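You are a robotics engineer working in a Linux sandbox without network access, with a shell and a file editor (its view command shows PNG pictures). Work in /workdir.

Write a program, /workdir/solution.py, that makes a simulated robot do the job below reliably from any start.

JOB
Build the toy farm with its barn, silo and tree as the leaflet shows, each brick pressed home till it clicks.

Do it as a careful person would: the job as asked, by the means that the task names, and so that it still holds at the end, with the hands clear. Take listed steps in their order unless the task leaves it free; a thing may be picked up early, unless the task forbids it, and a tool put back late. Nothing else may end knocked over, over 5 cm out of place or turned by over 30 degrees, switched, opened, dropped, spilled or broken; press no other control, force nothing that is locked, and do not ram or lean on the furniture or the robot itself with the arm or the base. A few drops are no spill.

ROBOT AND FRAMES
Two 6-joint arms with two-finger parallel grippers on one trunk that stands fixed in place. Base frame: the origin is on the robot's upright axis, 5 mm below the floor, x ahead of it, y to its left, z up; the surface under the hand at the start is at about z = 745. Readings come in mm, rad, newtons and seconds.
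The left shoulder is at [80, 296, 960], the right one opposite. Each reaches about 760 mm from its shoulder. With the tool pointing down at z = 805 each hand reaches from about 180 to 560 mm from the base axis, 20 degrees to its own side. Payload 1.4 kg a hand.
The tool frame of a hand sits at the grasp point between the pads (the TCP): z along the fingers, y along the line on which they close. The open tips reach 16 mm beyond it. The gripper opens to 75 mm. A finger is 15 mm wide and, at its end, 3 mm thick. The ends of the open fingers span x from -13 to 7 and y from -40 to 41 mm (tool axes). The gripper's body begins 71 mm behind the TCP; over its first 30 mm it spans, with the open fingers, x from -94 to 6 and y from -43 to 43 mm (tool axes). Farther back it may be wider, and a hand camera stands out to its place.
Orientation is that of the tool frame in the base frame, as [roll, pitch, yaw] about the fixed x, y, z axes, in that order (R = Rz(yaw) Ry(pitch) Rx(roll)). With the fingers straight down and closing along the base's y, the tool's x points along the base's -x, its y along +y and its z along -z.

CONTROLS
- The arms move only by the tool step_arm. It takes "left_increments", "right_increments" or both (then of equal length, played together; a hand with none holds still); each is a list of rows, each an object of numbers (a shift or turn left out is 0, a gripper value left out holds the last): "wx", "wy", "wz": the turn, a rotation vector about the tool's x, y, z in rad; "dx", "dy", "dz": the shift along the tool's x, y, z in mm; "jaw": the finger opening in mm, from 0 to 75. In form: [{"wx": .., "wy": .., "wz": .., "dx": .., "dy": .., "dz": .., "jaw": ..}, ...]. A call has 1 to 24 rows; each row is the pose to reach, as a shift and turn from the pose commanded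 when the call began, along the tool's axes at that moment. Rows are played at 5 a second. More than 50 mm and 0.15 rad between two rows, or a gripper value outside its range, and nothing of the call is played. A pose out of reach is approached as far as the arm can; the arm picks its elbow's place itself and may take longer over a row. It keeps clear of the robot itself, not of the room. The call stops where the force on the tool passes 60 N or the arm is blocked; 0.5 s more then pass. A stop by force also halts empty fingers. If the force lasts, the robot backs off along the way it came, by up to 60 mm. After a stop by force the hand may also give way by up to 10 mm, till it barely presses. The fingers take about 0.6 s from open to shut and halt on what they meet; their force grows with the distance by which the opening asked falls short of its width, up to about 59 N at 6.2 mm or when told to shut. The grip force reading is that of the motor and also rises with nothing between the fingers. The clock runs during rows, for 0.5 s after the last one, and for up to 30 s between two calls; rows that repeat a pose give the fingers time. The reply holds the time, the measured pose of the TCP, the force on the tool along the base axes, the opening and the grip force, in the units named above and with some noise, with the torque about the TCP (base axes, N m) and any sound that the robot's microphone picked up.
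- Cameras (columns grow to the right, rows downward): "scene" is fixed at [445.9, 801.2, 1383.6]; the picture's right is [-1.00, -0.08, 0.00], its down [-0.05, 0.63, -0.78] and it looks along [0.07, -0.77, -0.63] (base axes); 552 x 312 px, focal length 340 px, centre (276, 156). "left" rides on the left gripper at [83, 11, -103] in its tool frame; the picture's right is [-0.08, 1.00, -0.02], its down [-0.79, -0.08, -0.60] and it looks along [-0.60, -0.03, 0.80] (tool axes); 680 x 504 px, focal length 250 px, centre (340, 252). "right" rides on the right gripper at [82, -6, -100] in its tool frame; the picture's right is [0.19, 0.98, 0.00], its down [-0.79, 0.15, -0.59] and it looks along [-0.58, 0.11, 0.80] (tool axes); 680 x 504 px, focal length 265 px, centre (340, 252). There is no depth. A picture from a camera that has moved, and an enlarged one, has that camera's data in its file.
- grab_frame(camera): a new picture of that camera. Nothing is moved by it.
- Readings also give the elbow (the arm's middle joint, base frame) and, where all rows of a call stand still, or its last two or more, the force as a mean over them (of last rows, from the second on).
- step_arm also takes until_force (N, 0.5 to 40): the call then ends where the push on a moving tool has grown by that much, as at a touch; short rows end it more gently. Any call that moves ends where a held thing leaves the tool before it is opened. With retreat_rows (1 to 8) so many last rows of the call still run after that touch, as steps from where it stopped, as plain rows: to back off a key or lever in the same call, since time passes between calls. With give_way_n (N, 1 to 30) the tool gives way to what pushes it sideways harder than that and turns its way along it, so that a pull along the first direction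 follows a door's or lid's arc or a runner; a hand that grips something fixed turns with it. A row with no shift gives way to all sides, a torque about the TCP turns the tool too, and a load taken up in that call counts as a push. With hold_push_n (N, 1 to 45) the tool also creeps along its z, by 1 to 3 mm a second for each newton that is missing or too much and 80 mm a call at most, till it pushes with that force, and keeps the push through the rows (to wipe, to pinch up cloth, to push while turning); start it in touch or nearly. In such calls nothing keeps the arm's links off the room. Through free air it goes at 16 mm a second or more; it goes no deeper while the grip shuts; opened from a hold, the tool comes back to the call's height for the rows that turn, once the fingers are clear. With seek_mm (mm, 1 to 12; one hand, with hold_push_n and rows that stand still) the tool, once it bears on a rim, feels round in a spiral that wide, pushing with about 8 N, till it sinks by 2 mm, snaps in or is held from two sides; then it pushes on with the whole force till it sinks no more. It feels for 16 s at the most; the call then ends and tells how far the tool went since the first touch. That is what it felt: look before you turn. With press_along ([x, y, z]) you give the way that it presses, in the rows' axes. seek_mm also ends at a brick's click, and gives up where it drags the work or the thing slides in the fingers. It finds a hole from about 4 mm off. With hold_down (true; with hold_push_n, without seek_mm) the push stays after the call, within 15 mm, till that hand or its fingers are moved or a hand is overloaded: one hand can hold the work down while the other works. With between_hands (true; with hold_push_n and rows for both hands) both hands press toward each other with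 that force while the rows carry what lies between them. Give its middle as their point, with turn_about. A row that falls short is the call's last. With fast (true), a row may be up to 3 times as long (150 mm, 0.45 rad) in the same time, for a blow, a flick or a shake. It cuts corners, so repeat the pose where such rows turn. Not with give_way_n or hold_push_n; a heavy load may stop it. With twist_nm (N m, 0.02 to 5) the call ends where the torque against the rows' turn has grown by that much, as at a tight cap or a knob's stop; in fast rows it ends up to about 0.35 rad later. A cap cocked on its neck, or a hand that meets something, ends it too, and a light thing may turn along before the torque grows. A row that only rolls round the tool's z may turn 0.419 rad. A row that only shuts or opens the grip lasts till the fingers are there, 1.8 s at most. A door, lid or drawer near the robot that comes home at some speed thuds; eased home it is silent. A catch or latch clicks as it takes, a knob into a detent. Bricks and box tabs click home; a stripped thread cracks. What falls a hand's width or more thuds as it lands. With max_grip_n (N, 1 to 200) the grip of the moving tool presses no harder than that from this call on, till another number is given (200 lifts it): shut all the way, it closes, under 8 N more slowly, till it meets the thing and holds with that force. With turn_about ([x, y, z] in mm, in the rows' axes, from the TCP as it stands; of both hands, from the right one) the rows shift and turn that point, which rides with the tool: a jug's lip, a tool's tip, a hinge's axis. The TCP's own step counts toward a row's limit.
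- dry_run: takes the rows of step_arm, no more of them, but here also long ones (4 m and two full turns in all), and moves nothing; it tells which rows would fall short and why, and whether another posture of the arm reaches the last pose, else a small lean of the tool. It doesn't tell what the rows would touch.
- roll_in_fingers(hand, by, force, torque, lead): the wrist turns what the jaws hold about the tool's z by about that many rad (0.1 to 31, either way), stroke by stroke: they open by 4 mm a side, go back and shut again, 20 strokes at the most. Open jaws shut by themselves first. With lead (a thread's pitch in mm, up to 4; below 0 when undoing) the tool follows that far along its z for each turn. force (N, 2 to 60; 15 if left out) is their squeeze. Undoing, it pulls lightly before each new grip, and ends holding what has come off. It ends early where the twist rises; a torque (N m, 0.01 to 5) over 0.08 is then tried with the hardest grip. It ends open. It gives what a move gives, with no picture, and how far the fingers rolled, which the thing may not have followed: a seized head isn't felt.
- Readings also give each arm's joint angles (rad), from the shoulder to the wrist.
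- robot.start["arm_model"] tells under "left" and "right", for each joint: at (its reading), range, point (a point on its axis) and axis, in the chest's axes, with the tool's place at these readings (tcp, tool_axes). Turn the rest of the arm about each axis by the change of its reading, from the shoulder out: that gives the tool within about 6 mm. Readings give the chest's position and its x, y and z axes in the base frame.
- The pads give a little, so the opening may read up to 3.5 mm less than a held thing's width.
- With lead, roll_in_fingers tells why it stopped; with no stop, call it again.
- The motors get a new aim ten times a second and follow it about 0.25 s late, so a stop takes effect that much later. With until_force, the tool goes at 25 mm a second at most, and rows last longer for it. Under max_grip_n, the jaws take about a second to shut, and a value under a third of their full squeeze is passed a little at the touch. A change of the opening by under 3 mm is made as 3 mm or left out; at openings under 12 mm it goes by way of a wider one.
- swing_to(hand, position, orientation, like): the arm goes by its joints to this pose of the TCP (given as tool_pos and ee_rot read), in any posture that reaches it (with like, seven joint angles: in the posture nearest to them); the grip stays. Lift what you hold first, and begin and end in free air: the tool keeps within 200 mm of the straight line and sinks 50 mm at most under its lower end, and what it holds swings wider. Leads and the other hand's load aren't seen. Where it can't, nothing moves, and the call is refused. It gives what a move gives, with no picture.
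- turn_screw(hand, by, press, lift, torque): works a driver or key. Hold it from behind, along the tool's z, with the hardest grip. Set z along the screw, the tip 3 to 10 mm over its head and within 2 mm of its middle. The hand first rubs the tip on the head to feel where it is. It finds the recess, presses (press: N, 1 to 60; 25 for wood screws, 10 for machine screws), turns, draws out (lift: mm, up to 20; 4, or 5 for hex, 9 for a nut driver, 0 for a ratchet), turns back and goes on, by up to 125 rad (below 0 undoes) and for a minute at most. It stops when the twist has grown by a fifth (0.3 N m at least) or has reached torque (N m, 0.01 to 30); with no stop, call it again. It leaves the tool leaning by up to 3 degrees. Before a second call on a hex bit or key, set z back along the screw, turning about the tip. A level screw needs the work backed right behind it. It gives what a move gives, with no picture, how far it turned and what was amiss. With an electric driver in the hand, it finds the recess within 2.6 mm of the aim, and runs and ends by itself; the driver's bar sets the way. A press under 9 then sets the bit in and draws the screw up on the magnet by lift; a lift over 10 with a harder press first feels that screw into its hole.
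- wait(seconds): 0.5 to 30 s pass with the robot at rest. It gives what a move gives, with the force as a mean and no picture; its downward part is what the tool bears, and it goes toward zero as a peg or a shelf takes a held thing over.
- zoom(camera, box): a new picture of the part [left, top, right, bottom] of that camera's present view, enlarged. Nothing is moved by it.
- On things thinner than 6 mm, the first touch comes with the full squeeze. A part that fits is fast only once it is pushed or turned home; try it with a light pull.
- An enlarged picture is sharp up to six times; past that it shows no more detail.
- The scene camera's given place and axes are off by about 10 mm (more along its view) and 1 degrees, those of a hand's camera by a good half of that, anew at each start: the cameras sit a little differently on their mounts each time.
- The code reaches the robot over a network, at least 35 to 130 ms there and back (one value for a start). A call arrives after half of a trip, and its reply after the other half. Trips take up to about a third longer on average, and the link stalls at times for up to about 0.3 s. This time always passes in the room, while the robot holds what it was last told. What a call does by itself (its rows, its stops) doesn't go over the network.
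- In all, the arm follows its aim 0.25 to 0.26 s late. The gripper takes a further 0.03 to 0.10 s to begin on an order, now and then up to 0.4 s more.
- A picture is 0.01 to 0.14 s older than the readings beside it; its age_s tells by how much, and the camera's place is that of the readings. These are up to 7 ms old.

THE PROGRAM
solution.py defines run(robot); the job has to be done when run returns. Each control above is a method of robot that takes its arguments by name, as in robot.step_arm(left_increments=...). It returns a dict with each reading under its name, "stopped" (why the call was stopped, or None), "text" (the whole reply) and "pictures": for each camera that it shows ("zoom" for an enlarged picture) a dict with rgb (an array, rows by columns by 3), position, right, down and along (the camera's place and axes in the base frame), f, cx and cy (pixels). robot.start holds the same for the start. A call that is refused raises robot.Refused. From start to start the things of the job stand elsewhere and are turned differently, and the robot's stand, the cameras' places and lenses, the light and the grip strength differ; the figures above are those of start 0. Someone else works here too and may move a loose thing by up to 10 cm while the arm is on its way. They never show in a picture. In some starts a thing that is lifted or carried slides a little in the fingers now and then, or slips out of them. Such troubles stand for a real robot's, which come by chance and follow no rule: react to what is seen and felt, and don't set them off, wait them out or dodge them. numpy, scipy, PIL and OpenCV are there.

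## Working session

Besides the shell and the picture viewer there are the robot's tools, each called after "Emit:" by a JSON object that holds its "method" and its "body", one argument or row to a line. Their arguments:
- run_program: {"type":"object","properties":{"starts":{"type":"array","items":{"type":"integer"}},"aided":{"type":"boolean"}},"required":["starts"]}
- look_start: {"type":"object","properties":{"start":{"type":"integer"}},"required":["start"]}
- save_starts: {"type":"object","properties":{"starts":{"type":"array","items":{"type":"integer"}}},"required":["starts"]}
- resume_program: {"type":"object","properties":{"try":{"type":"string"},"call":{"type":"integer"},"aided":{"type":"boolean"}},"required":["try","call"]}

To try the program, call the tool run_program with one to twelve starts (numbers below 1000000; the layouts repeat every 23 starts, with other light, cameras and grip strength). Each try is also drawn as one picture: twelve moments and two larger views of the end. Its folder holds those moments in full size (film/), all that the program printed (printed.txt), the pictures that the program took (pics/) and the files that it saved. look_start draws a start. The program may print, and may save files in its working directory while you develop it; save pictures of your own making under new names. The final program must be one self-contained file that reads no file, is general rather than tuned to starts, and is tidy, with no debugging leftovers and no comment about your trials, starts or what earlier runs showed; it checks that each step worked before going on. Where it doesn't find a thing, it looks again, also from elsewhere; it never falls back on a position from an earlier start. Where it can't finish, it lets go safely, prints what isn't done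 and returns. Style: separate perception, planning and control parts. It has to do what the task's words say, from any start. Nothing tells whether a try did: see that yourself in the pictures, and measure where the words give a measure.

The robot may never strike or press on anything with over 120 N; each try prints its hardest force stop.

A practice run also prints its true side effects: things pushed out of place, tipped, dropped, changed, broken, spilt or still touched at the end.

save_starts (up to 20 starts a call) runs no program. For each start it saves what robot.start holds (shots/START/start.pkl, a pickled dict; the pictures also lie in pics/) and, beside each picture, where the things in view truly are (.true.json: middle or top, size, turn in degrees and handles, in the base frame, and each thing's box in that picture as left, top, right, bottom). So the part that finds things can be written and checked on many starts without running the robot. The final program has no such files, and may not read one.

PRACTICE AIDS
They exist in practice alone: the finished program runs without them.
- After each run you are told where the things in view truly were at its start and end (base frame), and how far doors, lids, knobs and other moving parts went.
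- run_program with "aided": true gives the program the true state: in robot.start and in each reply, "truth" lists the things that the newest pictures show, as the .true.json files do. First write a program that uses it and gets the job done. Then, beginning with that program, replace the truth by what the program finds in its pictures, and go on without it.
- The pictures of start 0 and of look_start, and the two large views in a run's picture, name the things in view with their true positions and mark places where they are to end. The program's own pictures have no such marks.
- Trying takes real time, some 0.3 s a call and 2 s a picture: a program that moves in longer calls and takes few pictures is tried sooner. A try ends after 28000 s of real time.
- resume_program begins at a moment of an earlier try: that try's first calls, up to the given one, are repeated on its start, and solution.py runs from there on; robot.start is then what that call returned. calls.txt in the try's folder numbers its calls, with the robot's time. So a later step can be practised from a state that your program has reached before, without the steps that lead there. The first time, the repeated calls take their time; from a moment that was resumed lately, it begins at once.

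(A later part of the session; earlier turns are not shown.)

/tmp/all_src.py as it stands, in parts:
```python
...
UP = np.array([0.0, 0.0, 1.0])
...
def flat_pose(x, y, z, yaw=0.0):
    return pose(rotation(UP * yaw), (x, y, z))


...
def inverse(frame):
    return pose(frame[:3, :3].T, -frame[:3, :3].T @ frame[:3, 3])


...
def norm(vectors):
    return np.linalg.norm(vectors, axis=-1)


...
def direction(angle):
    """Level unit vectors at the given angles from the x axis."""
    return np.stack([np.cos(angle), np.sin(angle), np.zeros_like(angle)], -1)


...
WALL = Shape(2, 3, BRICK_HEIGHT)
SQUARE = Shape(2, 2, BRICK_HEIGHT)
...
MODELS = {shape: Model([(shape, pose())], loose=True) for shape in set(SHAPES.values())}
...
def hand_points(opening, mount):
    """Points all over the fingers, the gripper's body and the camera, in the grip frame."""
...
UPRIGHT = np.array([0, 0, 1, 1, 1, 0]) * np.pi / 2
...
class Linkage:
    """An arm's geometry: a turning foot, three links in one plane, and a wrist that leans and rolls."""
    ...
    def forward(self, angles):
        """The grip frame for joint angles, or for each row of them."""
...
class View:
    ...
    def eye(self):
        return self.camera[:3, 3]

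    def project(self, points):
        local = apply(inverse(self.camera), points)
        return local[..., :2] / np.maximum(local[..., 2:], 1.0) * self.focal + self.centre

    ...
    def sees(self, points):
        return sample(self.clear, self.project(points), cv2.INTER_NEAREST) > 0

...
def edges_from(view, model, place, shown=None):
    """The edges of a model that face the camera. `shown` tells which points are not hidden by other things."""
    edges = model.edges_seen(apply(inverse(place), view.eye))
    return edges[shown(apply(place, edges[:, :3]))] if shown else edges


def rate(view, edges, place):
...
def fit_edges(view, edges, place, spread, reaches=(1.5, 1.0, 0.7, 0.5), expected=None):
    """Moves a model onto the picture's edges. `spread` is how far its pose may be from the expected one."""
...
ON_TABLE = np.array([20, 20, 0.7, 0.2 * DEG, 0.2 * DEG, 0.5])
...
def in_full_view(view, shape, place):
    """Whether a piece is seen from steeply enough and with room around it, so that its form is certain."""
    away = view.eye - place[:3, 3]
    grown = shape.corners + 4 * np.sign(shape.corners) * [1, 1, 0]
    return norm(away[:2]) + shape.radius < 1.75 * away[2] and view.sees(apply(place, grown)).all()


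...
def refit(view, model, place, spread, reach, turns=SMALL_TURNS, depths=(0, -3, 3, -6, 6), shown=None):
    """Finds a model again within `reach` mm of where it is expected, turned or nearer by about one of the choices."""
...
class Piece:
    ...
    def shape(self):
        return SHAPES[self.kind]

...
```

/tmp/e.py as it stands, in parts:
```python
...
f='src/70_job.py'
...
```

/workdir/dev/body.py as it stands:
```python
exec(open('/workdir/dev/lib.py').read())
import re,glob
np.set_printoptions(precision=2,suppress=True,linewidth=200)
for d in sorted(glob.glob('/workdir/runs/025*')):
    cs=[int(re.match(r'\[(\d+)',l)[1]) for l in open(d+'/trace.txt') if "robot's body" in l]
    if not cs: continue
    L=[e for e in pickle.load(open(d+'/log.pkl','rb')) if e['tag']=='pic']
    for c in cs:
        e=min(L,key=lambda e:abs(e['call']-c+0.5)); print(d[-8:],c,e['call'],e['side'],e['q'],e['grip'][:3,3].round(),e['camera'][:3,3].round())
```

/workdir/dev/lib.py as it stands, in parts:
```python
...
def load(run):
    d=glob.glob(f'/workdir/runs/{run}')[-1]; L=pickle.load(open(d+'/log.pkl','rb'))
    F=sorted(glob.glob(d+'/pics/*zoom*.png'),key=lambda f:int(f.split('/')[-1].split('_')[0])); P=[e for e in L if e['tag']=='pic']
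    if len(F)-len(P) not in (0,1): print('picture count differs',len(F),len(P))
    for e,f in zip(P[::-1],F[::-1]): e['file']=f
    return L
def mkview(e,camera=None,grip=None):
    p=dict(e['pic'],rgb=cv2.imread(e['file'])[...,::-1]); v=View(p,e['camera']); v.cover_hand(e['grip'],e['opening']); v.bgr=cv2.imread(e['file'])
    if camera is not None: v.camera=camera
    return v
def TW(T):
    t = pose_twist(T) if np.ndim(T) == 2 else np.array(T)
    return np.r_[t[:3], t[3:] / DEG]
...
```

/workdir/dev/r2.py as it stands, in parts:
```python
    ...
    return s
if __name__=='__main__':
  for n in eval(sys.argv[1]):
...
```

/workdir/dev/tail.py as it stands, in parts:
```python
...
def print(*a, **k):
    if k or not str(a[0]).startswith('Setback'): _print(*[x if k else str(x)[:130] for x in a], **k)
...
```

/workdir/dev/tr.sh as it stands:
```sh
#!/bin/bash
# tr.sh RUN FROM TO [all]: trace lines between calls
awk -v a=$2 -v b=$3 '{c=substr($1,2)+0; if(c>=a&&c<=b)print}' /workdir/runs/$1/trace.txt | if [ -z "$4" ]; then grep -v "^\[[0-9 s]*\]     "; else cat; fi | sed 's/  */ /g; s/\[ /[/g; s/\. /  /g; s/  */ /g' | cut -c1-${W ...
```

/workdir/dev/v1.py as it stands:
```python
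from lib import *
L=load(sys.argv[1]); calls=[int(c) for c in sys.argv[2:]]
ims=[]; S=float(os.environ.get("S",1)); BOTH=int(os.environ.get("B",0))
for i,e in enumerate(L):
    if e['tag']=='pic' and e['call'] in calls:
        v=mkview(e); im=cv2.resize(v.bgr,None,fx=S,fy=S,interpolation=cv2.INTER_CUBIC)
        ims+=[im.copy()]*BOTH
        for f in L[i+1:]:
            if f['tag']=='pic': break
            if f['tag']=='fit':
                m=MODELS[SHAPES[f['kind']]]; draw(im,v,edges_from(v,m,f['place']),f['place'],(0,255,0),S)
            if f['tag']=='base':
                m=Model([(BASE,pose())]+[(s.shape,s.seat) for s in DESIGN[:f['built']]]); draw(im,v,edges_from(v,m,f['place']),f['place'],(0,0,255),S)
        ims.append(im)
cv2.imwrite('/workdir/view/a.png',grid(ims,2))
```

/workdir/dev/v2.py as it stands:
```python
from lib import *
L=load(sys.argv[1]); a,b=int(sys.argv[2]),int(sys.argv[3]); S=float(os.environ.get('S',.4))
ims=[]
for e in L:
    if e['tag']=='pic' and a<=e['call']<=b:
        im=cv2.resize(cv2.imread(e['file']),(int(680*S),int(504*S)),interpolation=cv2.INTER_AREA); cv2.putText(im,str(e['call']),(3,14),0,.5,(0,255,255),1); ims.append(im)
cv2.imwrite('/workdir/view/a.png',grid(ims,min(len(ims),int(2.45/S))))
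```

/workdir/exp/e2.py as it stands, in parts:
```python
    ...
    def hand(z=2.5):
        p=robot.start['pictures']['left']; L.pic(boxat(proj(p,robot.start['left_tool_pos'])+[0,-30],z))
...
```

```bash
cd /workdir/dev && S=0.7 python v1.py 029_start121 108 115 509 515 593 177; cd ..; grep -n "new\|gone\|SEARCH\|lead" runs/029_start121/trace.txt | awk '{n=substr($1,index($1,"[")+1)+0; if(n<200) print}' | cut -c1-130
```

```text
15:[36 70s]   new grey slope [ 390.2 -195.8  754.2] -105.39 0.84 0.81 []
16:[38 70s]   new yellow brick [298.4 125.1 753.3] -19.71 0.88 0.82 []
17:[38 70s]   new blue round [298.4 -25.1 752.4] -14.11 0.86 0.7 []
18:[40 74s]   new red brick [ 476.9 -267.   753.4] 68.16 0.86 0.89 []
19:[40 74s]   new red brick [ 483.7 -180.3  753.1] 95.01 0.87 0.82 []
20:[40 74s]   new grey slope [ 561.6 -233.2  753.5] 129.81 0.81 0.81 []
21:[40 74s]   new brown round [570.1 -84.1 751.8] -43.2 0.77 0.68 []
22:[42 74s]   new white round [435.6 -35.8 753.2] 7.39 0.84 1.06 []
23:[42 74s]   new grey slope [414.8 -98.9 753.6] 66.46 0.8 1.06 []
24:[46 78s]   new red brick [600.1  46.7 750.3] 23.22 0.87 0.71 []
25:[49 86s]   new grey slope [331.6 291.7 752.7] 22.96 0.84 1.06 []
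26:[51 86s]   new blue round [410.1 424.2 751.2] -15.17 0.9 0.74 []
27:[51 86s]   new red brick [480.8 573.2 751.6] 19.83 0.87 0.69 []
28:[51 86s]   new white tile [333.7 494.7 747.2] 40.41 0.9 0.9 []
29:[53 89s]   new white plate [441.  328.9 746.4] 49.07 0.96 1.1 []
30:[53 89s]   new white round [516.2 393.7 753.1] 12.79 0.89 1.08 []
31:[69 103s]   new green beam [254.9 422.5 752.9] 80.19 0.93 1.07 []
32:[69 103s]   new white round [212.8 499.2 752.8] 43.25 0.79 1.09 []
33:[106 147s]   lead green brick [179.5  22.6 743. ]
35:[107 147s]   lead green brick [299.1 134.  743. ]
37:[114 161s]   lead green brick [742.4 -88.6 743. ]
39:[128 180s]   lead red brick [759.3 -16.  743. ]
41:[137 192s]   new red brick [320.7 598.7 752.8] 29.61 0.93 1.04 []
45:[149 218s]   new brown round [498.3 -52.1 751.5] -34.58 0.84 0.64 []
46:[149 218s]   gone brown round [566.6 -85.2 751.2] -0.02 0.11
52:[153 224s] SEARCH ['green brick'] [529.1 -23.1 766.8]
53:[155 226s]   lead green brick [ 750.9 -104.6  743. ]
58:[165 251s]   gone grey slope [ 560.1 -232.6  751.4] 0.04 0.14
59:[165 251s] SEARCH ['grey slope'] [ 736.6 -101.9  763.7]
60:[167 254s]   lead grey slope [ 745.3 -107.9  743. ]
62:[168 254s] SEARCH ['grey slope'] [ 560.1 -232.6  751.4]
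63:[170 262s]   new grey slope [ 511.8 -244.5  751.5] 130.08 0.79 1.1 []
69:[174 268s] SEARCH ['green brick'] [ 529.3 -161.5  763.7]
70:[176 270s]   lead green brick [ 477.  -295.4  743. ]
72:[177 270s]   lead green brick [ 478.1 -179.7  743. ]
74:[178 270s] SEARCH ['green brick'] [ 529.3 -161.5  763.7]
75:[180 281s] SEARCH ['green brick'] [ 529.3 -161.5  763.7]
```

View /workdir/view/a.png

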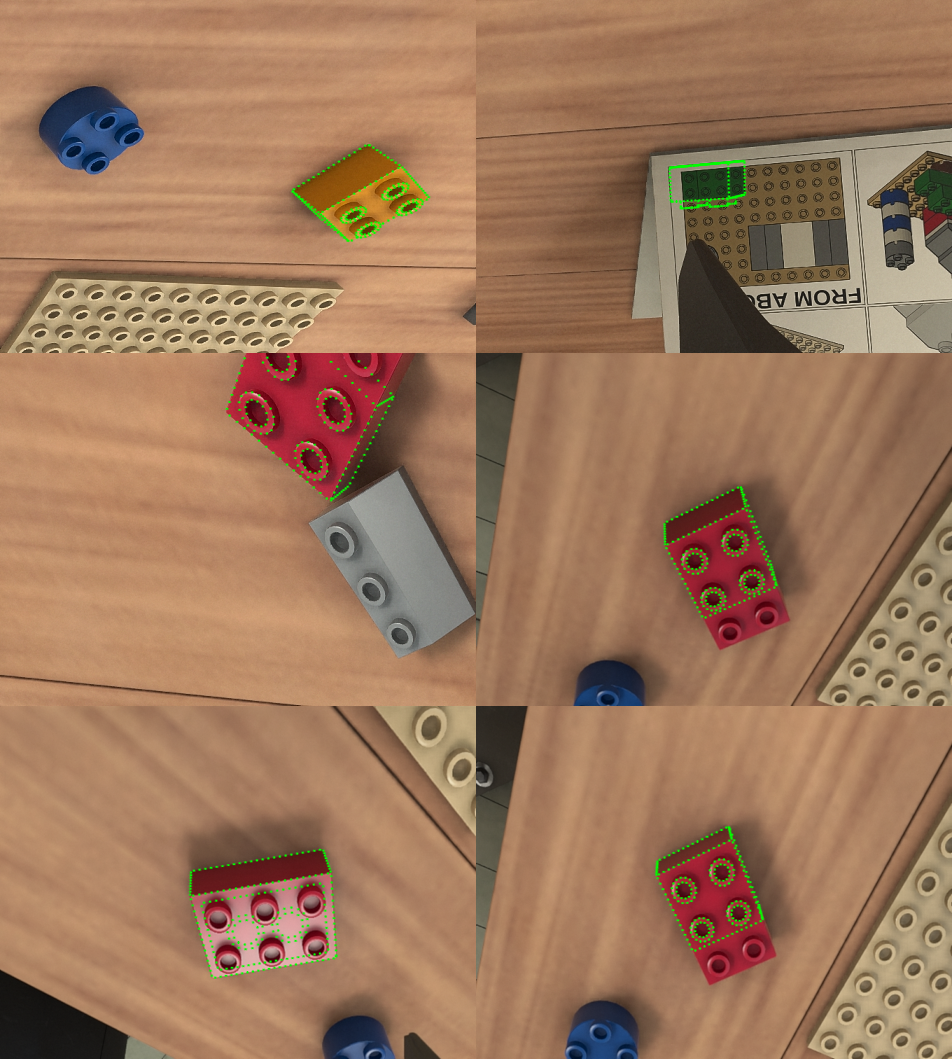

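```bash
cd /workdir && ls runs/029_start121 | head -5; ls runs/029_start121/film; ls runs/029_start121/pics | head -8; grep -n "new green brick" runs/029_start121/trace.txt; tail -30 runs/029_start121/trace.txt | cut -c1-150 | grep -v settle | tail -14
```

```text
calls.txt
film
film.png
log.pkl
pics
00_0s.png
01_61s.png
02_145s.png
03_237s.png
04_371s.png
05_589s.png
06_908s.png
07_1120s.png
08_1380s.png
09_1713s.png
10_2342s.png
11_2617s.png
000_left.json
000_left.png
000_right.json
000_right.png
000_scene.json
000_scene.png
007_zoom.json
007_zoom.png
[1715 2589s] SETBACK the left arm did not get there: out of reach
[1717 2591s] PICK green brick left [194.  369.5 752.2] tilt -10.0 width 31.5
[1718 2594s]   TEXT step_arm ["left hand out of reach, approached as far as the arm can: row 10 (row 10: the arm would meet the robot's body; short by
[1719 2595s] SETBACK the left arm did not get there: out of reach
[1721 2597s] PICK green brick left [194.  369.5 752.2] tilt -10.0 width 31.5
[1722 2601s]   TEXT step_arm ["left hand out of reach, approached as far as the arm can: row 10 (row 10: the arm would meet the robot's body; short by
[1723 2602s] SETBACK the left arm did not get there: out of reach
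[1725 2604s] PICK green brick left [194.  369.5 752.2] tilt -10.0 width 31.5
[1726 2607s]   TEXT step_arm ["left hand out of reach, approached as far as the arm can: row 10 (row 10: the arm would meet the robot's body; short by
[1727 2608s] SETBACK the left arm did not get there: out of reach
[1729 2610s] PICK green brick left [194.  369.5 752.2] tilt -10.0 width 31.5
[1730 2614s]   TEXT step_arm ["left hand out of reach, approached as far as the arm can: row 10 (row 10: the arm would meet the robot's body; short by
[1731 2614s] SETBACK the left arm did not get there: out of reach
[1732 2617s] real 3278.6 cpu 513.49
```

Emit:
{"method": "save_starts", "body": {
  "starts": [121]
}}

```text
shots/121: start.pkl, pics/000_scene.true.json, pics/000_right.true.json, pics/000_left.true.json
```

```bash
cd /workdir && grep -n "green brick" runs/029_start121/trace.txt | grep -v "lead\|SEARCH" | sed -n '6,16p' | cut -c1-150; grep "out of reach, appr" runs/029_start121/trace.txt | cut -c1-330 | sed -n '1,2p;4,5p'; grep "fallen.*\[19" runs/029_start121/trace.txt | cut -c1-130; cd dev; cat > /tmp/q.py <<'EOF'
import sys; sys.path.insert(0,'/workdir/dev')
from lib import *
L=load('029_start121')
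for e in L:
    if e['tag']=='colour' and norm(e['place'][:2,3]-[194,369])<25: print(e['call'],e['kind'],e['form'],e['place'][:3,3],e['colours'])
P=[e for e in L if e['tag']=='pic' and e['call']<140]
out=[]
for e in P:
    v=mkview(e); 
    if v.sees(np.array([[194,369,752.]]))[0]: print(e['call'],e['side'],v.eye,v.project(np.array([194,369,752.])),in_full_view(v,SQUARE,flat_pose(194,369,743)))
EOF
python /tmp/q.py
```

```text
68:[172 266s] SETBACK the green brick is not where it was
246:[365 583s] DRAG green brick right [739.7 -94.4 761.9] [-191.4  -57.9    0. ] [ 0.8  0.2 -0.6]
250:[372 602s] PICK green brick right [ 530.7 -157.2  761.9] tilt 8.0 width 31.5
253:[374 605s] SETBACK the green brick is not where it was
548:[753 1290s] PICK green brick right [ 258.9 -187.2  762.4] tilt -24.0 width 31.5
551:[756 1302s] SETBACK the green brick is not where it was
663:[880 1497s] PICK green brick left [ 241.6 -154.3  766.6] tilt -32.0 width 31.5
667:[885 1514s] PICK green brick right [ 241.6 -154.3  766.6] tilt 0.0 width 31.5
670:[889 1527s] SETBACK the green brick is not where it was
675:[894 1532s] PICK green brick right [ 260.4 -314.3  761.9] tilt -40.0 width 31.5
678:[896 1540s] SETBACK the green brick is not where it was
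[454 735s]   TEXT step_arm ["right hand out of reach, approached as far as the arm can: row 4 (row 4: the arm would meet the robot's body; short by 6.0 mm and 0.017 rad)"]
[462 750s]   TEXT step_arm ["right hand out of reach, approached as far as the arm can: row 4 (row 4: the arm would meet the robot's body; short by 6.0 mm and 0.017 rad)"]
[778 1345s]   TEXT step_arm ["left hand out of reach, approached as far as the arm can: row 1 (row 1: the arm would meet the robot's body; short by 21.0 mm and 0.017 rad)"]
[882 1511s]   TEXT step_arm ['left hand out of reach, approached as far as the arm can: row 1 (row 1: the arm would meet the other arm; short by 17.0 mm and 0.07 rad)']
[352 556s]   fallen 0.54 0.12 in view 0.31 filled 0.07 unrest 1.63 lean 165.89 [197.8  64.9 767. ]
[1517 2278s]   fallen 0.87 0.19 in view 0.26 filled 0.04 unrest 1.32 lean 131.84 [190.1  47.  770.7]
[1643 2471s]   fallen 0.96 0.96 in view 1.0 filled 0.44 unrest 0.46 lean 0.07 [193.7 369.3 742.7]
1484 None (2, 3, 'box') [189.54 361.46 742.97] [array([0., 0., 0.], dtype=float32), array([0., 0., 0.], dtype=float32), array([127.01,  92.87,  70.28], dtype=float32)]
1645 green brick (2, 2, 'box') [194.02 369.47 742.56] [array([36.59, 87.14, 39.62], dtype=float32), array([33.93, 58.18, 21.91], dtype=float32), array([150.8 , 111.12,  83.9 ], dtype=float32)]
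```

```bash
cd /workdir && grep -h "new " runs/015_start6/trace.txt | head -24 | cut -c1-70 | sed 's/\[[0-9]* [0-9]*s\]//' | tr '\n' ';' | sed 's/  */ /g'; ls shots/6/pics shots/29/pics | head; python - <<'EOF'
import cv2,numpy as np
ims=[cv2.resize(cv2.imread(f'/workdir/shots/{s}/pics/000_scene.png')[40:312,60:500],None,fx=1.5,fy=1.5,interpolation=cv2.INTER_CUBIC) for s in (6,29,121)]
ims.append(cv2.resize(cv2.imread('/workdir/runs/029_start121/film/02_145s.png'),ims[0].shape[1::-1]))
cv2.imwrite('/workdir/view/a.png',np.vstack([np.hstack(ims[:2]),np.hstack(ims[2:])]))
EOF
```

```text
 new yellow brick [281.2 112.6 755.8] -19.7 0.86 0.97 []; new blue round [280.9 -38.2 755.4] -14.16 0.87 0.68 []; new grey slope [316.9 281.9 757. ] 23.02 0.72 1.07 []; new blue round [395.2 414.8 755.8] -15.11 0.83 0.75 []; new red brick [464.6 563.3 757. ] 20.08 0.86 0.71 []; new white tile [318.6 485.5 751.2] 40.62 0.92 0.92 []; new white plate [425.2 318.4 749.8] 49.18 0.95 1.1 []; new white round [500.4 383.3 756.3] 12.96 0.92 1.09 []; new red brick [587.6 34.6 756.5] 23.15 0.9 0.88 []; new red brick [ 466. -274.8 755.6] 68.67 0.9 0.79 []; new grey slope [ 378.1 -203.7 756.4] -104.61 0.73 0.96 []; new red brick [ 471.3 -188.7 756.8] 95.69 0.87 1.03 []; new grey slope [ 550.3 -240.5 757. ] 130.26 0.7 1.0 []; new white round [421.6 -44.7 756.6] 8.05 0.84 1.1 []; new brown round [556.9 -91. 755.5] -42.5 0.77 0.73 []; new grey slope [ 402.9 -109. 756.1] 67.04 0.68 1.07 []; new blue round [306.3 -27.5 755.3] -13.35 0.89 0.75 []; new yellow brick [304.4 123.5 756.3] -18.94 0.88 1.06 []; new white round [444.5 -34.7 756.2] 8.4 0.77 0.96 []; new grey slope [424. -97.6 756.7] 67.24 0.73 0.96 []; new red brick [ 494. -179. 756.] 95.9 0.9 0.8 []; new red brick [ 488.8 -266.3 755.6] 69.06 0.9 0.67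 []; new brown round [578.4 -83. 755.3] -41.74 0.76 0.67 []; new grey slope [ 400.3 -194.9 756.3] -104.49 0.65 0.77 [];shots/29/pics:
000_left.json
000_left.png
000_left.true.json
000_right.json
000_right.png
000_right.true.json
000_scene.json
000_scene.png
000_scene.true.json
```

View /workdir/view/a.png

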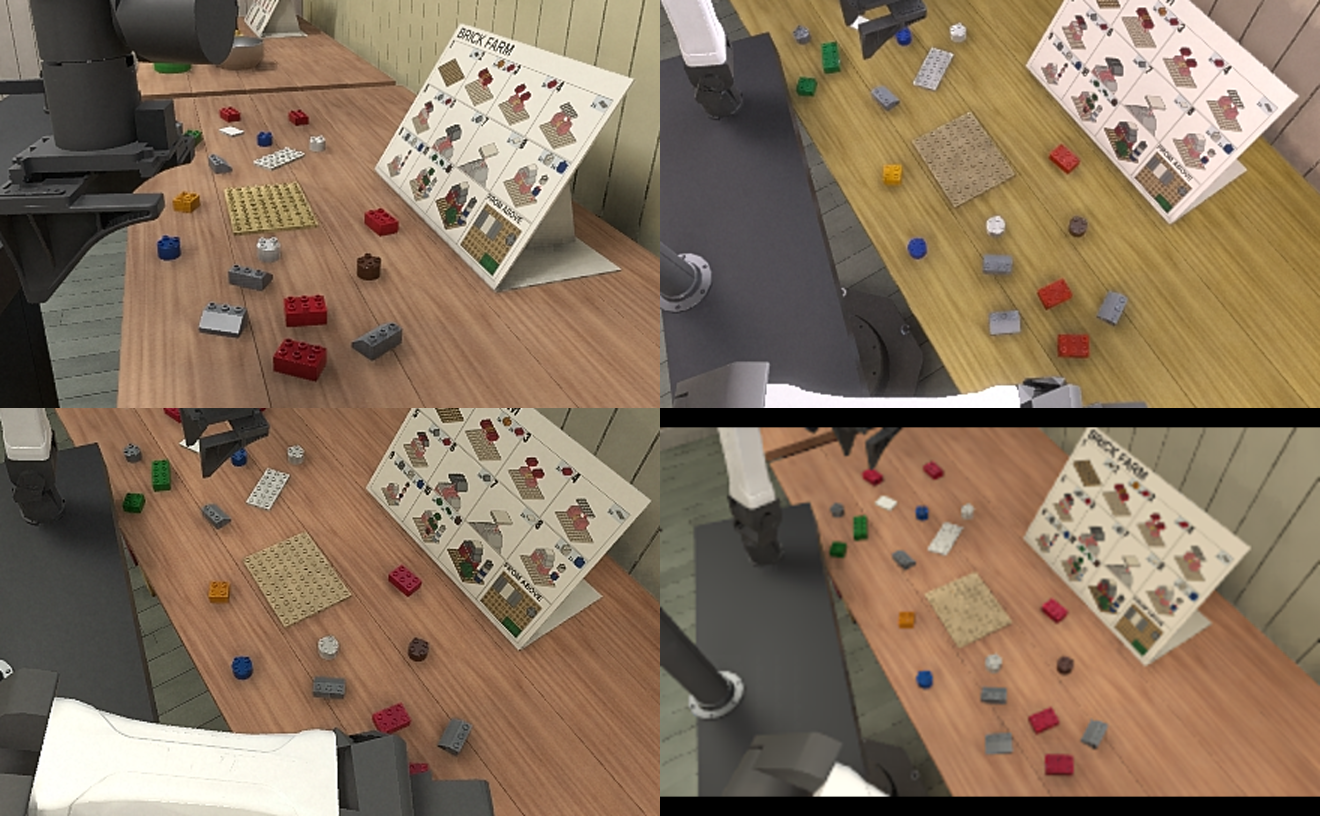

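```bash
cd /workdir; cat exp/body.py | head -40; cat dev/body5.py | head -50; grep "out of reach, appr" runs/029_start121/trace.txt | cut -c1-330 | tail -22 | cut -c1-14,95-260 | head -8; ls runs | grep -v "^02[5-9]" | tail -5
```

```text
def run(robot):
    import re, pickle
    arm = Arm(robot, "left")
    rng = np.random.default_rng(0)
    arm.follow([arm.calibration.angles(hand_pose([400, 296, 830], 0))])
    out = []
    for i in range(260):
        bearing = rng.uniform(-1.5, 1.3)
        z = rng.choice([750, 750, 780, 820, 860])
        heading, tilt = bearing + rng.uniform(-1.9, 1.9), rng.uniform(-35, 40) * DEG
        grips = np.array([hand_pose(np.r_[(arm.linkage.foot + direction(bearing) * r)[:2], z], heading, tilt) for r in np.linspace(400, 120, 24)])
        q, spare = arm.linkage.backward(grips)
        q = q[spare > 0]
        if len(q) < 3: continue
        origin = arm.linkage.forward(arm.aim) @ TO_TOOL
        rows = [dict(zip(("dx", "dy", "dz", "wx", "wy", "wz"), pose_twist(inverse(origin) @ t @ TO_TOOL).tolist())) for t in arm.linkage.forward(q)]
        try: text = robot._r.dry_run(left_increments=rows)["text"]
        except Exception as e: text = 'ERR ' + str(e)
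        out.append((q, text))
    pickle.dump(dict(out=out, mount=arm.mount), open("body.pkl", "wb"))
exec(open('/workdir/dev/lib.py').read())
Q,B,G,W,J,C=pickle.load(open('/tmp/body.pkl','rb')); foot=np.array([60,300.])
k=(G[:,0,3]>210)&(C[:,0]>150)&(norm(G[:,:2,3]-foot)>190); Q,B,G,W,J,C=(a[k] for a in (Q,B,G,W,J,C))
rC=norm(C[:,:2]-foot); el=Q[:,2]
cs=[0,130,150,170,190,210,240,999]; es=[0,2.2,2.35,2.45,2.55,2.65,2.75,4]
print('cols rC',cs)
for a,b in zip(es,es[1:]): print(a,' '.join(f"{B[s].sum():3d}/{s.sum():<4d}" for c,d in zip(cs,cs[1:]) for s in [(el>a)&(el<=b)&(rC>c)&(rC<=d)]))
s=B&(el<2.4)&(rC>200); print(np.c_[Q[s][:,[0,2,3,4,5]],C[s],G[s,:3,3]][::3].round(1))
[1646 2480s]  3 (row 13: the arm would meet the robot's body; short by 25.0 mm and 0.0 rad)"]
[1650 2486s]   (row 9: the arm would meet the robot's body; short by 4.0 mm and 0.0 rad)"]
[1654 2492s]   (row 9: the arm would meet the robot's body; short by 4.0 mm and 0.0 rad)"]
[1658 2498s]  0 (row 10: the arm would meet the robot's body; short by 24.0 mm and 0.0 rad)"]
[1662 2505s]  0 (row 10: the arm would meet the robot's body; short by 26.0 mm and 0.0 rad)"]
[1666 2511s]  0 (row 10: the arm would meet the robot's body; short by 26.0 mm and 0.0 rad)"]
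[1670 2517s]  0 (row 10: the arm would meet the robot's body; short by 26.0 mm and 0.0 rad)"]
[1674 2524s]  0 (row 10: the arm would meet the robot's body; short by 25.0 mm and 0.0 rad)"]
021_start63
021_start65
022_start63
023_start63
024_start59
```

```bash
cd /workdir && ls /tmp/body.pkl; find . -name body.pkl; cat dev/body.py dev/body2.py | cut -c1-220; python - <<'EOF'
import pickle,glob
d=pickle.load(open(glob.glob('/workdir/runs/*/body.pkl')[0],'rb'))
for q,t in d['out'][:3]: print(len(q),t[:900],'\n')
EOF
```

```text
/tmp/body.pkl
./runs/026_start0/body.pkl
exec(open('/workdir/dev/lib.py').read())
import re,glob
np.set_printoptions(precision=2,suppress=True,linewidth=200)
for d in sorted(glob.glob('/workdir/runs/025*')):
    cs=[int(re.match(r'\[(\d+)',l)[1]) for l in open(d+'/trace.txt') if "robot's body" in l]
    if not cs: continue
    L=[e for e in pickle.load(open(d+'/log.pkl','rb')) if e['tag']=='pic']
    for c in cs:
        e=min(L,key=lambda e:abs(e['call']-c+0.5)); print(d[-8:],c,e['call'],e['side'],e['q'],e['grip'][:3,3].round(),e['camera'][:3,3].round())
exec(open('/workdir/dev/lib.py').read())
import re
D=pickle.load(open('/workdir/runs/026_start0/body.pkl','rb')); st=pickle.load(open('/workdir/shots/0/start.pkl','rb')); K=Linkage(st,'left')
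print(K.foot,K.shoulder,K.links,K.hand[:3,3],K.limits.T)
for q,t in D['out'][:4]: print(len(q),t[:330].replace('\n','|'))
Q=[];B=[];edge=[]
for q,t in D['out']:
    if t.startswith('ERR'): continue
    bad=np.zeros(len(q),bool); m=re.search(r'fall short: row ([\d, ]+)\(',t)
    if m:
        if "body" not in t: continue
        bad[np.array(m[1].replace(',',' ').split(),int)-1]=True
    Q.append(q);B.append(bad)
Q=np.vstack(Q);B=np.concatenate(B); G=K.forward(Q); print(len(B),B.mean())
W=(G@inverse(K.hand))[:,:3,3]; ch=(Q-UPRIGHT)*K.senses; pitch=ch[:,1:4].sum(1); l=np.exp(-1j*pitch)*K.links[2]
J=W-direction(ch[:,0])*l.real[:,None]-UP*l.imag[:,None]; C=(G@D['mount'])[:,:3,3]; T=G[:,:3,3]
pickle.dump((Q,B,G,W,J,C),open('/tmp/body.pkl','wb'))
ims=[]
for name,P in (('J4',J),('W',W),('C',C)):
    for a,b,o in ((0,1,(0,0)),(0,2,(0,700))):
        im=np.full((620 if b==1 else 400,420,3),255,np.uint8)
        for sel,col in ((B,(0,0,255)),(~B,(0,150,0))):
            for p in P[sel]: cv2.circle(im,(int(p[a]),len(im)-int(p[b]-o[1])),1,col,-1)
        for x in range(0,420,50): cv2.line(im,(x,0),(x,len(im)),(200,200,200))
        for y in range(0,620,100): cv2.line(im,(0,len(im)-y),(420,len(im)-y),(200,200,200))
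        cv2.putText(im,name,(5,20),0,.6,(0,0,0)); ims.append(im)
cv2.imwrite('/workdir/view/a.png',np.hstack([np.vstack(ims[i:i+2]) for i in (0,2,4)]))
24 left hand would fall short: row 21, 22, 23, 24 (row 21: the arm would meet the robot's body; short by 13.0 mm and 0.0 rad; no clear posture reaches the last pose from here) 

24 left hand would fall short: row 16, 17, 18, 19, 20, 21, 22, 23, 24 (row 16: the arm would meet the robot's body; short by 12.0 mm and 0.0 rad; no clear posture reaches the last pose from here) 

24 left hand would fall short: row 20, 21, 22, 23, 24 (row 20: the arm would meet the robot's body; short by 6.0 mm and 0.0 rad; no clear posture reaches the last pose from here) 
```

```bash
cd /workdir/dev && cat > body6.py <<'EOF'
from lib import *
D=pickle.load(open('/workdir/runs/026_start0/body.pkl','rb')); st=pickle.load(open('/workdir/shots/0/start.pkl','rb')); K=Linkage(st,'left')
Q=[];B=[];F=[]
for q,t in D['out']:
    if t.startswith('ERR'): continue
    bad=np.zeros(len(q),bool); m=re.search(r'fall short: row ([\d, ]+)\(',t)
    if m:
        if "body" not in t: continue
        bad[np.array(m[1].replace(',',' ').split(),int)-1]=True
    first=np.zeros(len(q),bool); first[bad.argmax()]=bad.any()
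    Q.append(q);B.append(bad);F.append(first)
Q=np.vstack(Q);B=np.concatenate(B);F=np.concatenate(F); G=K.forward(Q)
H=hand_points(75,D['mount']); P=np.einsum('nij,pj->npi',G[:,:3,:3],H)+G[:,None,:3,3]
if __name__=='__main__':
    print(K.foot,K.shoulder,K.links,K.hand[:3,3],K.limits.T, len(Q),B.sum(),F.sum())
    fp=P[~B].reshape(-1,3); r=norm(fp[:,:2]-K.foot[:2])
    ys=np.arange(-100,700,50)
    print('z   minr  | min x by y',ys)
    for z in range(740,1100,20):
        s=(fp[:,2]>=z)&(fp[:,2]<z+20)
        if s.any(): print(z,int(r[s].min()),'|',' '.join(f"{fp[k,0].min():4.0f}" if k.any() else '   .' for y in ys for k in [s&(fp[:,1]>=y)&(fp[:,1]<y+50)]))
    print('max elbow free',Q[~B,2].max())
    ch=(Q-UPRIGHT)*K.senses; pitch=np.cumsum(ch[:,1:4],1); J=K.shoulder+np.cumsum(np.exp(-1j*pitch)*K.links,1)
    for k in (1,2):
        print('joint',k,'min r by z'); print([(z,int(J[s,k].real.min()),int(J[s&False|(F&(abs(J[:,k].imag+K.foot[2]-z)<10)),k].real.min(initial=999))) for z in range(880,1160,20) for s in [~B&(abs(J[:,k].imag+K.foot[2]-z)<10)] if s.any()])
EOF
python body6.py
```

```text
[ 59.97 300.01 919.2 ] (19.984242406271818+40.89999999999998j) [ -0.04+264.02j 245.03 +60.03j  -0.01 -74.03j] [ -43.99    0.01 -182.29] [[-2.58 -1.54  0.03 -1.54  0.03 -2.06]
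 [ 3.02  2.06  3.05  1.54  3.11  2.06]] 5980 1982 246
z   minr  | min x by y [-100  -50    0   50  100  150  200  250  300  350  400  450  500  550  600  650]
740 97 |  202  180  152  164  150  167  160  158  158  163   71   57   72   90  105  120
760 100 |  205  179  156  164  154  160  164  164  160  162   34   -8  -16   -2   16   36
780 99 |  202  175  162  163  160  155  158  159  153  155   29    2  -31  -24   -6   18
800 97 |  196  171  152  153  161  151  154  154  155  155   37   14  -31  -20   -1   14
820 86 |  182  166  147  159  154  153  157  153  146  156   65   -1  -16  -15    3   26
840 58 |  169   61   88  116   76   78  105  124   96   77   79   14  -17  -10   15   35
860 51 |  112   47   59   66   51   54   83   98   86   49   37   30  -55  -48  -29  -14
880 39 |   84   52   54   84   55   51   67   82   84   25   32   13  -40  -29  -14    4
900 40 |  116   94   69   49   26   38   41  100   35   19   26    5  -10    1   23   38
920 45 |   58   41   33   71   50   34   22   77   94    7    7   20   24   35   61   75
940 46 |   99   79   66   53   37   21   33   90   86   15   16   17   47   58   78  103
960 47 |   27   10    5   82   47   40   25  102   95   24   24   36   11   18   53   89
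980 49 |   47   27   22   53   41   25   14  112   91   67   40   47   25   39   74  109
1000 48 |   85   65   55   88   61   41   42  107  102   78   69   48   52   52   80  111
1020 44 |  123  104   88   98   85  102  120  102   84   83   64   69   72   80  103  117
1040 71 |  131  105   76   52   41   30   87  116  121  109  116   87   92  124  152  173
1060 93 |  262  218  182  146  145  123  200  153  158  102  106  125  111  132  159  186
max elbow free 2.960687712260323
joint 1 min r by z
[(940, 319, 309), (960, 247, 237), (980, 143, 132), (1000, 124, 114), (1020, 150, 138), (1040, 139, 127), (1060, 104, 92), (1080, 127, 115), (1100, 112, 104), (1120, 97, 85)]
joint 2 min r by z
[(880, 232, 222), (900, 198, 189), (920, 147, 135), (940, 171, 159), (960, 168, 156), (980, 178, 168), (1000, 144, 132), (1020, 128, 117), (1040, 118, 106)]
```

View /workdir/runs/029_start121/film/11_2617s.png

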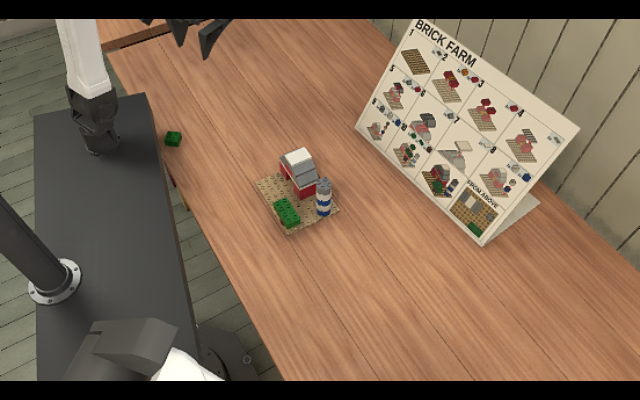

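```bash
cd /workdir/dev && cat > body7.py <<'EOF'
from body6 import *
from scipy.optimize import differential_evolution
ch=(Q-UPRIGHT)*K.senses; pitch=np.cumsum(ch[:,1:4],1); J=K.shoulder+np.cumsum(np.exp(-1j*pitch)*K.links,1)
J3=K.foot+direction(ch[:,0])[:,None]*J.real[...,None]+UP*J.imag[...,None]
last=np.roll(F,-1)&~B
def at(p): return (G@np.r_[p,1])[:,:3]
pts={'tipL':at([0,40,0]),'tipR':at([0,-40,0]),'cam':at(D['mount'][:3,3]),'body':at([-44,0,-100]),'body2':at([-44,0,-140]),'wrist':J3[:,2],'j4':J3[:,1]}
ims=[]
for name in ('cam','body','wrist','j4'):
    p=pts[name]
    for mode in (0,1):
        im=np.full((420,330,3),255,np.uint8)
        u=p[:,0] if mode==0 else norm(p[:,:2]-K.foot[:2]); keep=(p[:,1]<400)|(mode==1)
        for x in range(0,330,50): cv2.line(im,(x,0),(x,420),(200,200,200))
        for z in range(750,1170,50): cv2.line(im,(0,1160-z),(330,1160-z),(200,200,200)); cv2.putText(im,str(z),(0,1160-z),0,.35,(0,0,0))
        for sel,col in ((~B&keep,(0,170,0)),(F&keep,(0,0,255))):
            for a,z in zip(u[sel],p[sel,2]): cv2.circle(im,(int(a),1160-int(z)),1,col,-1)
        cv2.putText(im,name+(' x',' r')[mode],(35,20),0,.6,(0,0,0)); ims.append(im)
cv2.imwrite('/workdir/view/a.png',np.hstack([np.vstack(ims[i:i+2]) for i in range(0,8,2)]))
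EOF
python body7.py
```

```text
(no output)
```

View /workdir/view/a.png

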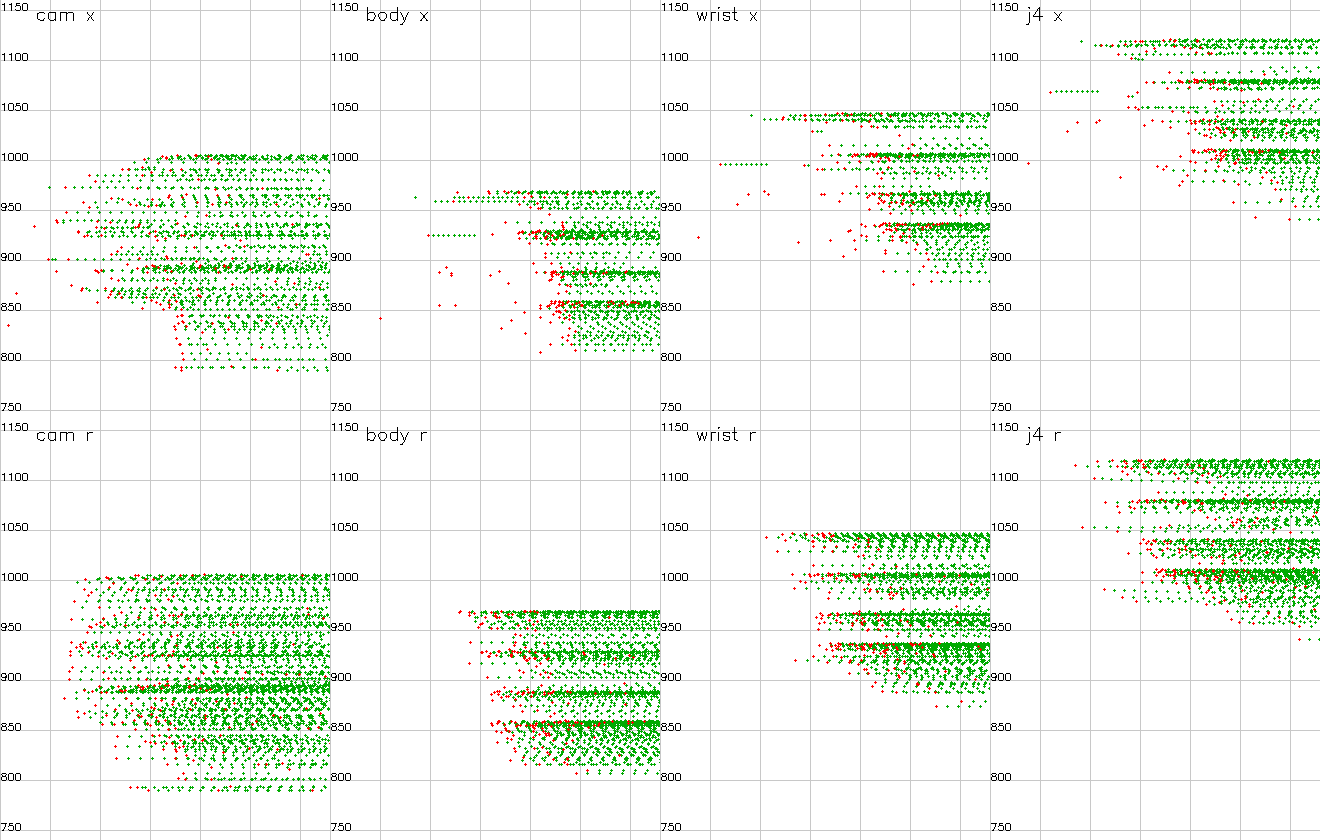

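```bash
cd /workdir/dev && cat > body8.py <<'EOF'
from body6 import *
last=np.roll(F,-1)&~B
def dist(p,par):
    front,side,top,foot,pole=par
    q=np.stack([p[:,0]-front,abs(p[:,1])-side,p[:,2]-top],1)
    box=norm(q.clip(0))+q.max(1).clip(None,0)
    return np.stack([box,norm(p[:,:2]-K.foot[:2])-foot,norm(p[:,:2])-pole],1)
def model(x,G=G):
    par=np.r_[140,x[:4]]; S=np.r_[D['mount'][:3,3]+x[4:7],x[7:]].reshape(-1,4)
    return np.stack([dist((G@np.r_[s[:3],1])[:,:3],par)-s[3] for s in S],1)
def res(x):
    d=model(x).min((1,2)); return np.r_[(d[~B]).clip(None,0),d[F].clip(0),(x-x0)/30]
for extra in ([],[-10,0,-30,40],[-10,40,-30,20,-10,-40,-30,20]):
  x0=np.array([390,830,50,30, 0,0,0,30, -44,0,-110,70]+extra,float)
  r=least_squares(res,x0,loss='soft_l1',f_scale=3); d=model(r.x); m=d.min((1,2))
  print(r.cost,r.x.round()); print(' free',np.percentile(m[last],[0,2,10,50,90]).round(),'blocked',np.percentile(m[F],[10,50,90,95,98,100]).round())
  print(np.bincount(d[F].reshape(F.sum(),-1).argmin(1)))
k=F&(m>15); print(np.c_[Q[k],G[k,:3,3],m[k]].round(1))
EOF
python body8.py
```

```text
2601.1347699510993 [410. 841.  48.  30.   4.   0. -16.  36. -36.   1. -72.  92.]
 free [-28. -16.  -6.   6.  17.] blocked [-24.  -4.   7.  13.  16.  19.]
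[ 32  22   0 184   8]
1261.9072924946313 [408. 846.  41.  30.   1.   0. -23.  38. -24. -33. -66.  63. -14.  34. -32.  51.]
 free [-15.  -7.  -2.   5.  14.] blocked [-17.  -5.   5.  11.  21.  29.]
[33 17  0 99  3  0 94]
703.1077783094241 [ 412.  854.   39.   19.    0.   -1.  -29.   36.  -44.  -15. -109.   80.  -12.   40.  -36.   45.   -4.  -39.  -33.   39.]
 free [-15.  -6.  -2.   5.  13.] blocked [-16.  -4.   4.   5.   8.  28.]
[34 15  0 43  1  1 80  0  0 72]
[[ -0.6   0.2   2.6   0.3   1.4   1.4 258.6 351.6 750.   27.6]]
```

```bash
cd /workdir && W=170 dev/tr.sh 029_start121 874 886 all | head -20; cd dev; S=0.45 python v2.py 029_start121 500 515
```

```text
[876 1493s] SEARCH ['red brick', 'green brick'] [286 124.9 753 ]
[878 1497s] new red brick [286.2 124.7 752.5] 119.34 0.93 0.96 []
[878 1497s] lead green brick [232 -71.6 743.4]
[879 1497s] fallen 0.59 -0.02 in view 1.0 filled 0.08 unrest 1.69 lean 89.86 [219.6 -41.4 759.8]
[879 1497s] lead green brick [245.9 -183.4 743.4]
[880 1497s] fallen 0.69 -0.03 in view 1.0 filled 0.14 unrest 3.9 lean 90.15 [251.1 -153.3 766.7]
[880 1497s] ferry cost 12.66
[880 1497s] PICK green brick left [241.6 -154.3 766.6] tilt -32.0 width 31.5
[882 1511s] TEXT step_arm ['left hand out of reach, approached as far as the arm can: row 1 (row 1: the arm would meet the other arm; short by 17.0 mm and 0.07 rad)']
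[883 1512s] SETBACK the left arm did not get there: out of reach
[885 1514s] ferry cost 13.57
[885 1514s] PICK green brick right [241.6 -154.3 766.6] tilt 0.0 width 31.5
```

View /workdir/view/a.png

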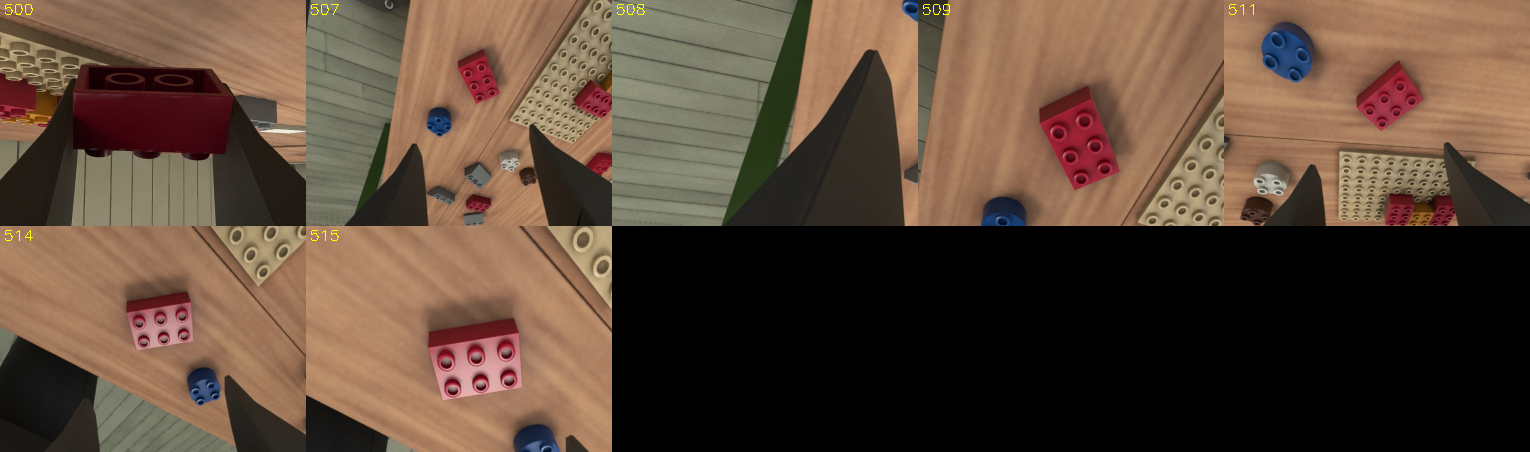

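```bash
cd /workdir/dev && cat > /tmp/q.py <<'EOF'
import sys; sys.path.insert(0,'/workdir/dev')
from lib import *
L=load('029_start121'); P={e['call']:e for e in L if e['tag']=='pic'}
pl=[e for e in L if e['tag']=='colour' and e['call']==511 and e['kind']=='red brick'][0]['place']
for c in (514,515):
    v=mkview(P[c]); f=refit(v,MODELS[WALL],pl,ON_TABLE,8); print(f.outline,f.studs,TW(inverse(pl)@f.place))
    E=edges_from(v,MODELS[WALL],pl); g=fit_edges(v,E[E[:,6]==0],f.place,ON_TABLE); r=rate(v,E,g.place); print(r.outline,r.studs,TW(inverse(pl)@g.place))
# coverage
im=np.zeros((150,75),np.uint8); xs=np.arange(100,850,10); ys=np.arange(-750,750,10)
for c in range(35,104):
    if c in P:
        v=mkview(P[c])
        for i,y in enumerate(ys):
            for j,x in enumerate(xs):
                if abs(x-v.eye[0])<500 and abs(y-v.eye[1])<500: im[i,j]+=in_full_view(v,WALL,flat_pose(x,y,743))
        print(c,P[c]['side'],v.eye.round(),end='; ')
print()
for j in range(74,-1,-3): print(xs[j],''.join(' 123456789'[min(k,9)] for k in im[::-2,j]))
EOF
python /tmp/q.py
```

```text
0.9723752 0.11638557 [ 0.09 -0.01 -0.76 -0.02 -0.01  0.03]
0.9709801 0.12019487 [ 0.04 -0.02 -0.89 -0.03 -0.07  0.03]
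0.9789079 0.15071756 [ 0.15  0.02 -0.67 -0.03 -0.16  0.  ]
0.975829 0.14754577 [ 0.06  0.02 -0.92 -0.03 -0.28  0.01]
36 right [ 191. -273. 1034.]; 37 right [ 191. -273. 1034.]; 38 right [ 191. -273. 1034.]; 40 right [ 347. -298. 1033.]; 41 right [ 347. -298. 1033.]; 42 right [ 347. -298. 1033.]; 44 right [ 441. -268. 1030.]; 45 right [ 441. -268. 1030.]; 46 right [ 441. -268. 1030.]; 49 left [ 190.  273. 1033.]; 50 left [ 190.  273. 1033.]; 51 left [ 190.  273. 1033.]; 53 left [ 348.  298. 1030.]; 54 left [ 348.  298. 1030.]; 55 left [ 348.  298. 1030.]; 57 left [ 440.  268. 1031.]; 58 left [ 440.  268. 1031.]; 59 left [ 440.  268. 1031.]; 61 left [ 418.  394. 1031.]; 62 left [ 418.  394. 1031.]; 63 left [ 418.  394. 1031.]; 65 left [ 326.  462. 1033.]; 66 left [ 326.  462. 1033.]; 67 left [ 326.  462. 1033.]; 69 left [ 176.  405. 1034.]; 70 left [ 176.  405. 1034.]; 71 left [ 176.  405. 1034.]; 74 right [ 414. -396. 1033.]; 75 right [ 414. -396. 1033.]; 76 right [ 414. -396. 1033.]; 78 right [ 325. -461. 1032.]; 79 right [ 325. -461. 1032.]; 80 right [ 325. -461. 1032.]; 82 right [ 178. -405. 1034.]; 83 right [ 178. -405. 1034.]; 84 right [ 178. -405. 1034.]; 86 right [ 242. -121. 1032.]; 87 right [ 242. -121. 1032.]; 88 right [ 242. -121. 1032.]; 90 right [ 372. -149. 1031.]; 91 right [ 372. -149. 1031.]; 92 right [ 372. -149. 1031.]; 95 left [ 241.  120. 1031.]; 96 left [ 241.  120. 1031.]; 97 left [ 241.  120. 1031.]; 99 left [ 410.  132. 1032.]; 100 left [ 410.  132. 1032.]; 101 left [ 410.  132. 1032.]; 
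840          2244444222 113335445442     2223 244455655      44444552          
810          3334344422 11334544555     422432445555576313  2444445431         
780        111334344442 333354445553 24457565455775556642333544445431111   22  
750  22   1111133334444 433454455554275477875875775556655555544444431111122222 
720 12222  11113343444444554544557667766777777877555567655555444443313313322222
690 1122222 3313343344444434444665787666676777775556656666654444343333333222222
660 111223333333333344444443344855886666667676645666656666655543433333322222221
630 111123333333333334557642355777767666666756645866769666655543433544333333111
600 111122333333321223555664777557667667776665677777989997555553575543333332211
570 111112255666335223332444457554446676666668966867988898657575575555333222211
540 111113446666465211311323334225345466666687775684667777464666663666674222111
510  11    33444444433334443344443344534655466664444445565444778776666633211111
480         344444454344434355444333453323446444344444434444676654446655311111 
450 2      224444444464443435566533444114413344445556543544668854444444222 3222
420 122222222225336456533433555455444344224353333455553553566885654544322222222
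390 11122222444453531333133 213336442455655445334545553555556686665665222222221
360 111112444443333332333332222223137556565664642442223333334433344554442222111
330 111111222222333333333332122223334456666565444422222333334433333544222211111
300 1111     222222223333222222222222566666645442222222223344433333222221111111
270 1        2221222221  221222444333466665553222222221222244333332222221333311
240 11222222222221222         333233333655554222333222222222 222122222222223333
210 111122222222221         1111112222223444222223332         21222222222222221
180 111111222222           11111111111111111221111111           222222222221111
150 1111111112           1111111111111111  11111111111            2222211111111
120 11111111            111111111111111                             11111111111
```

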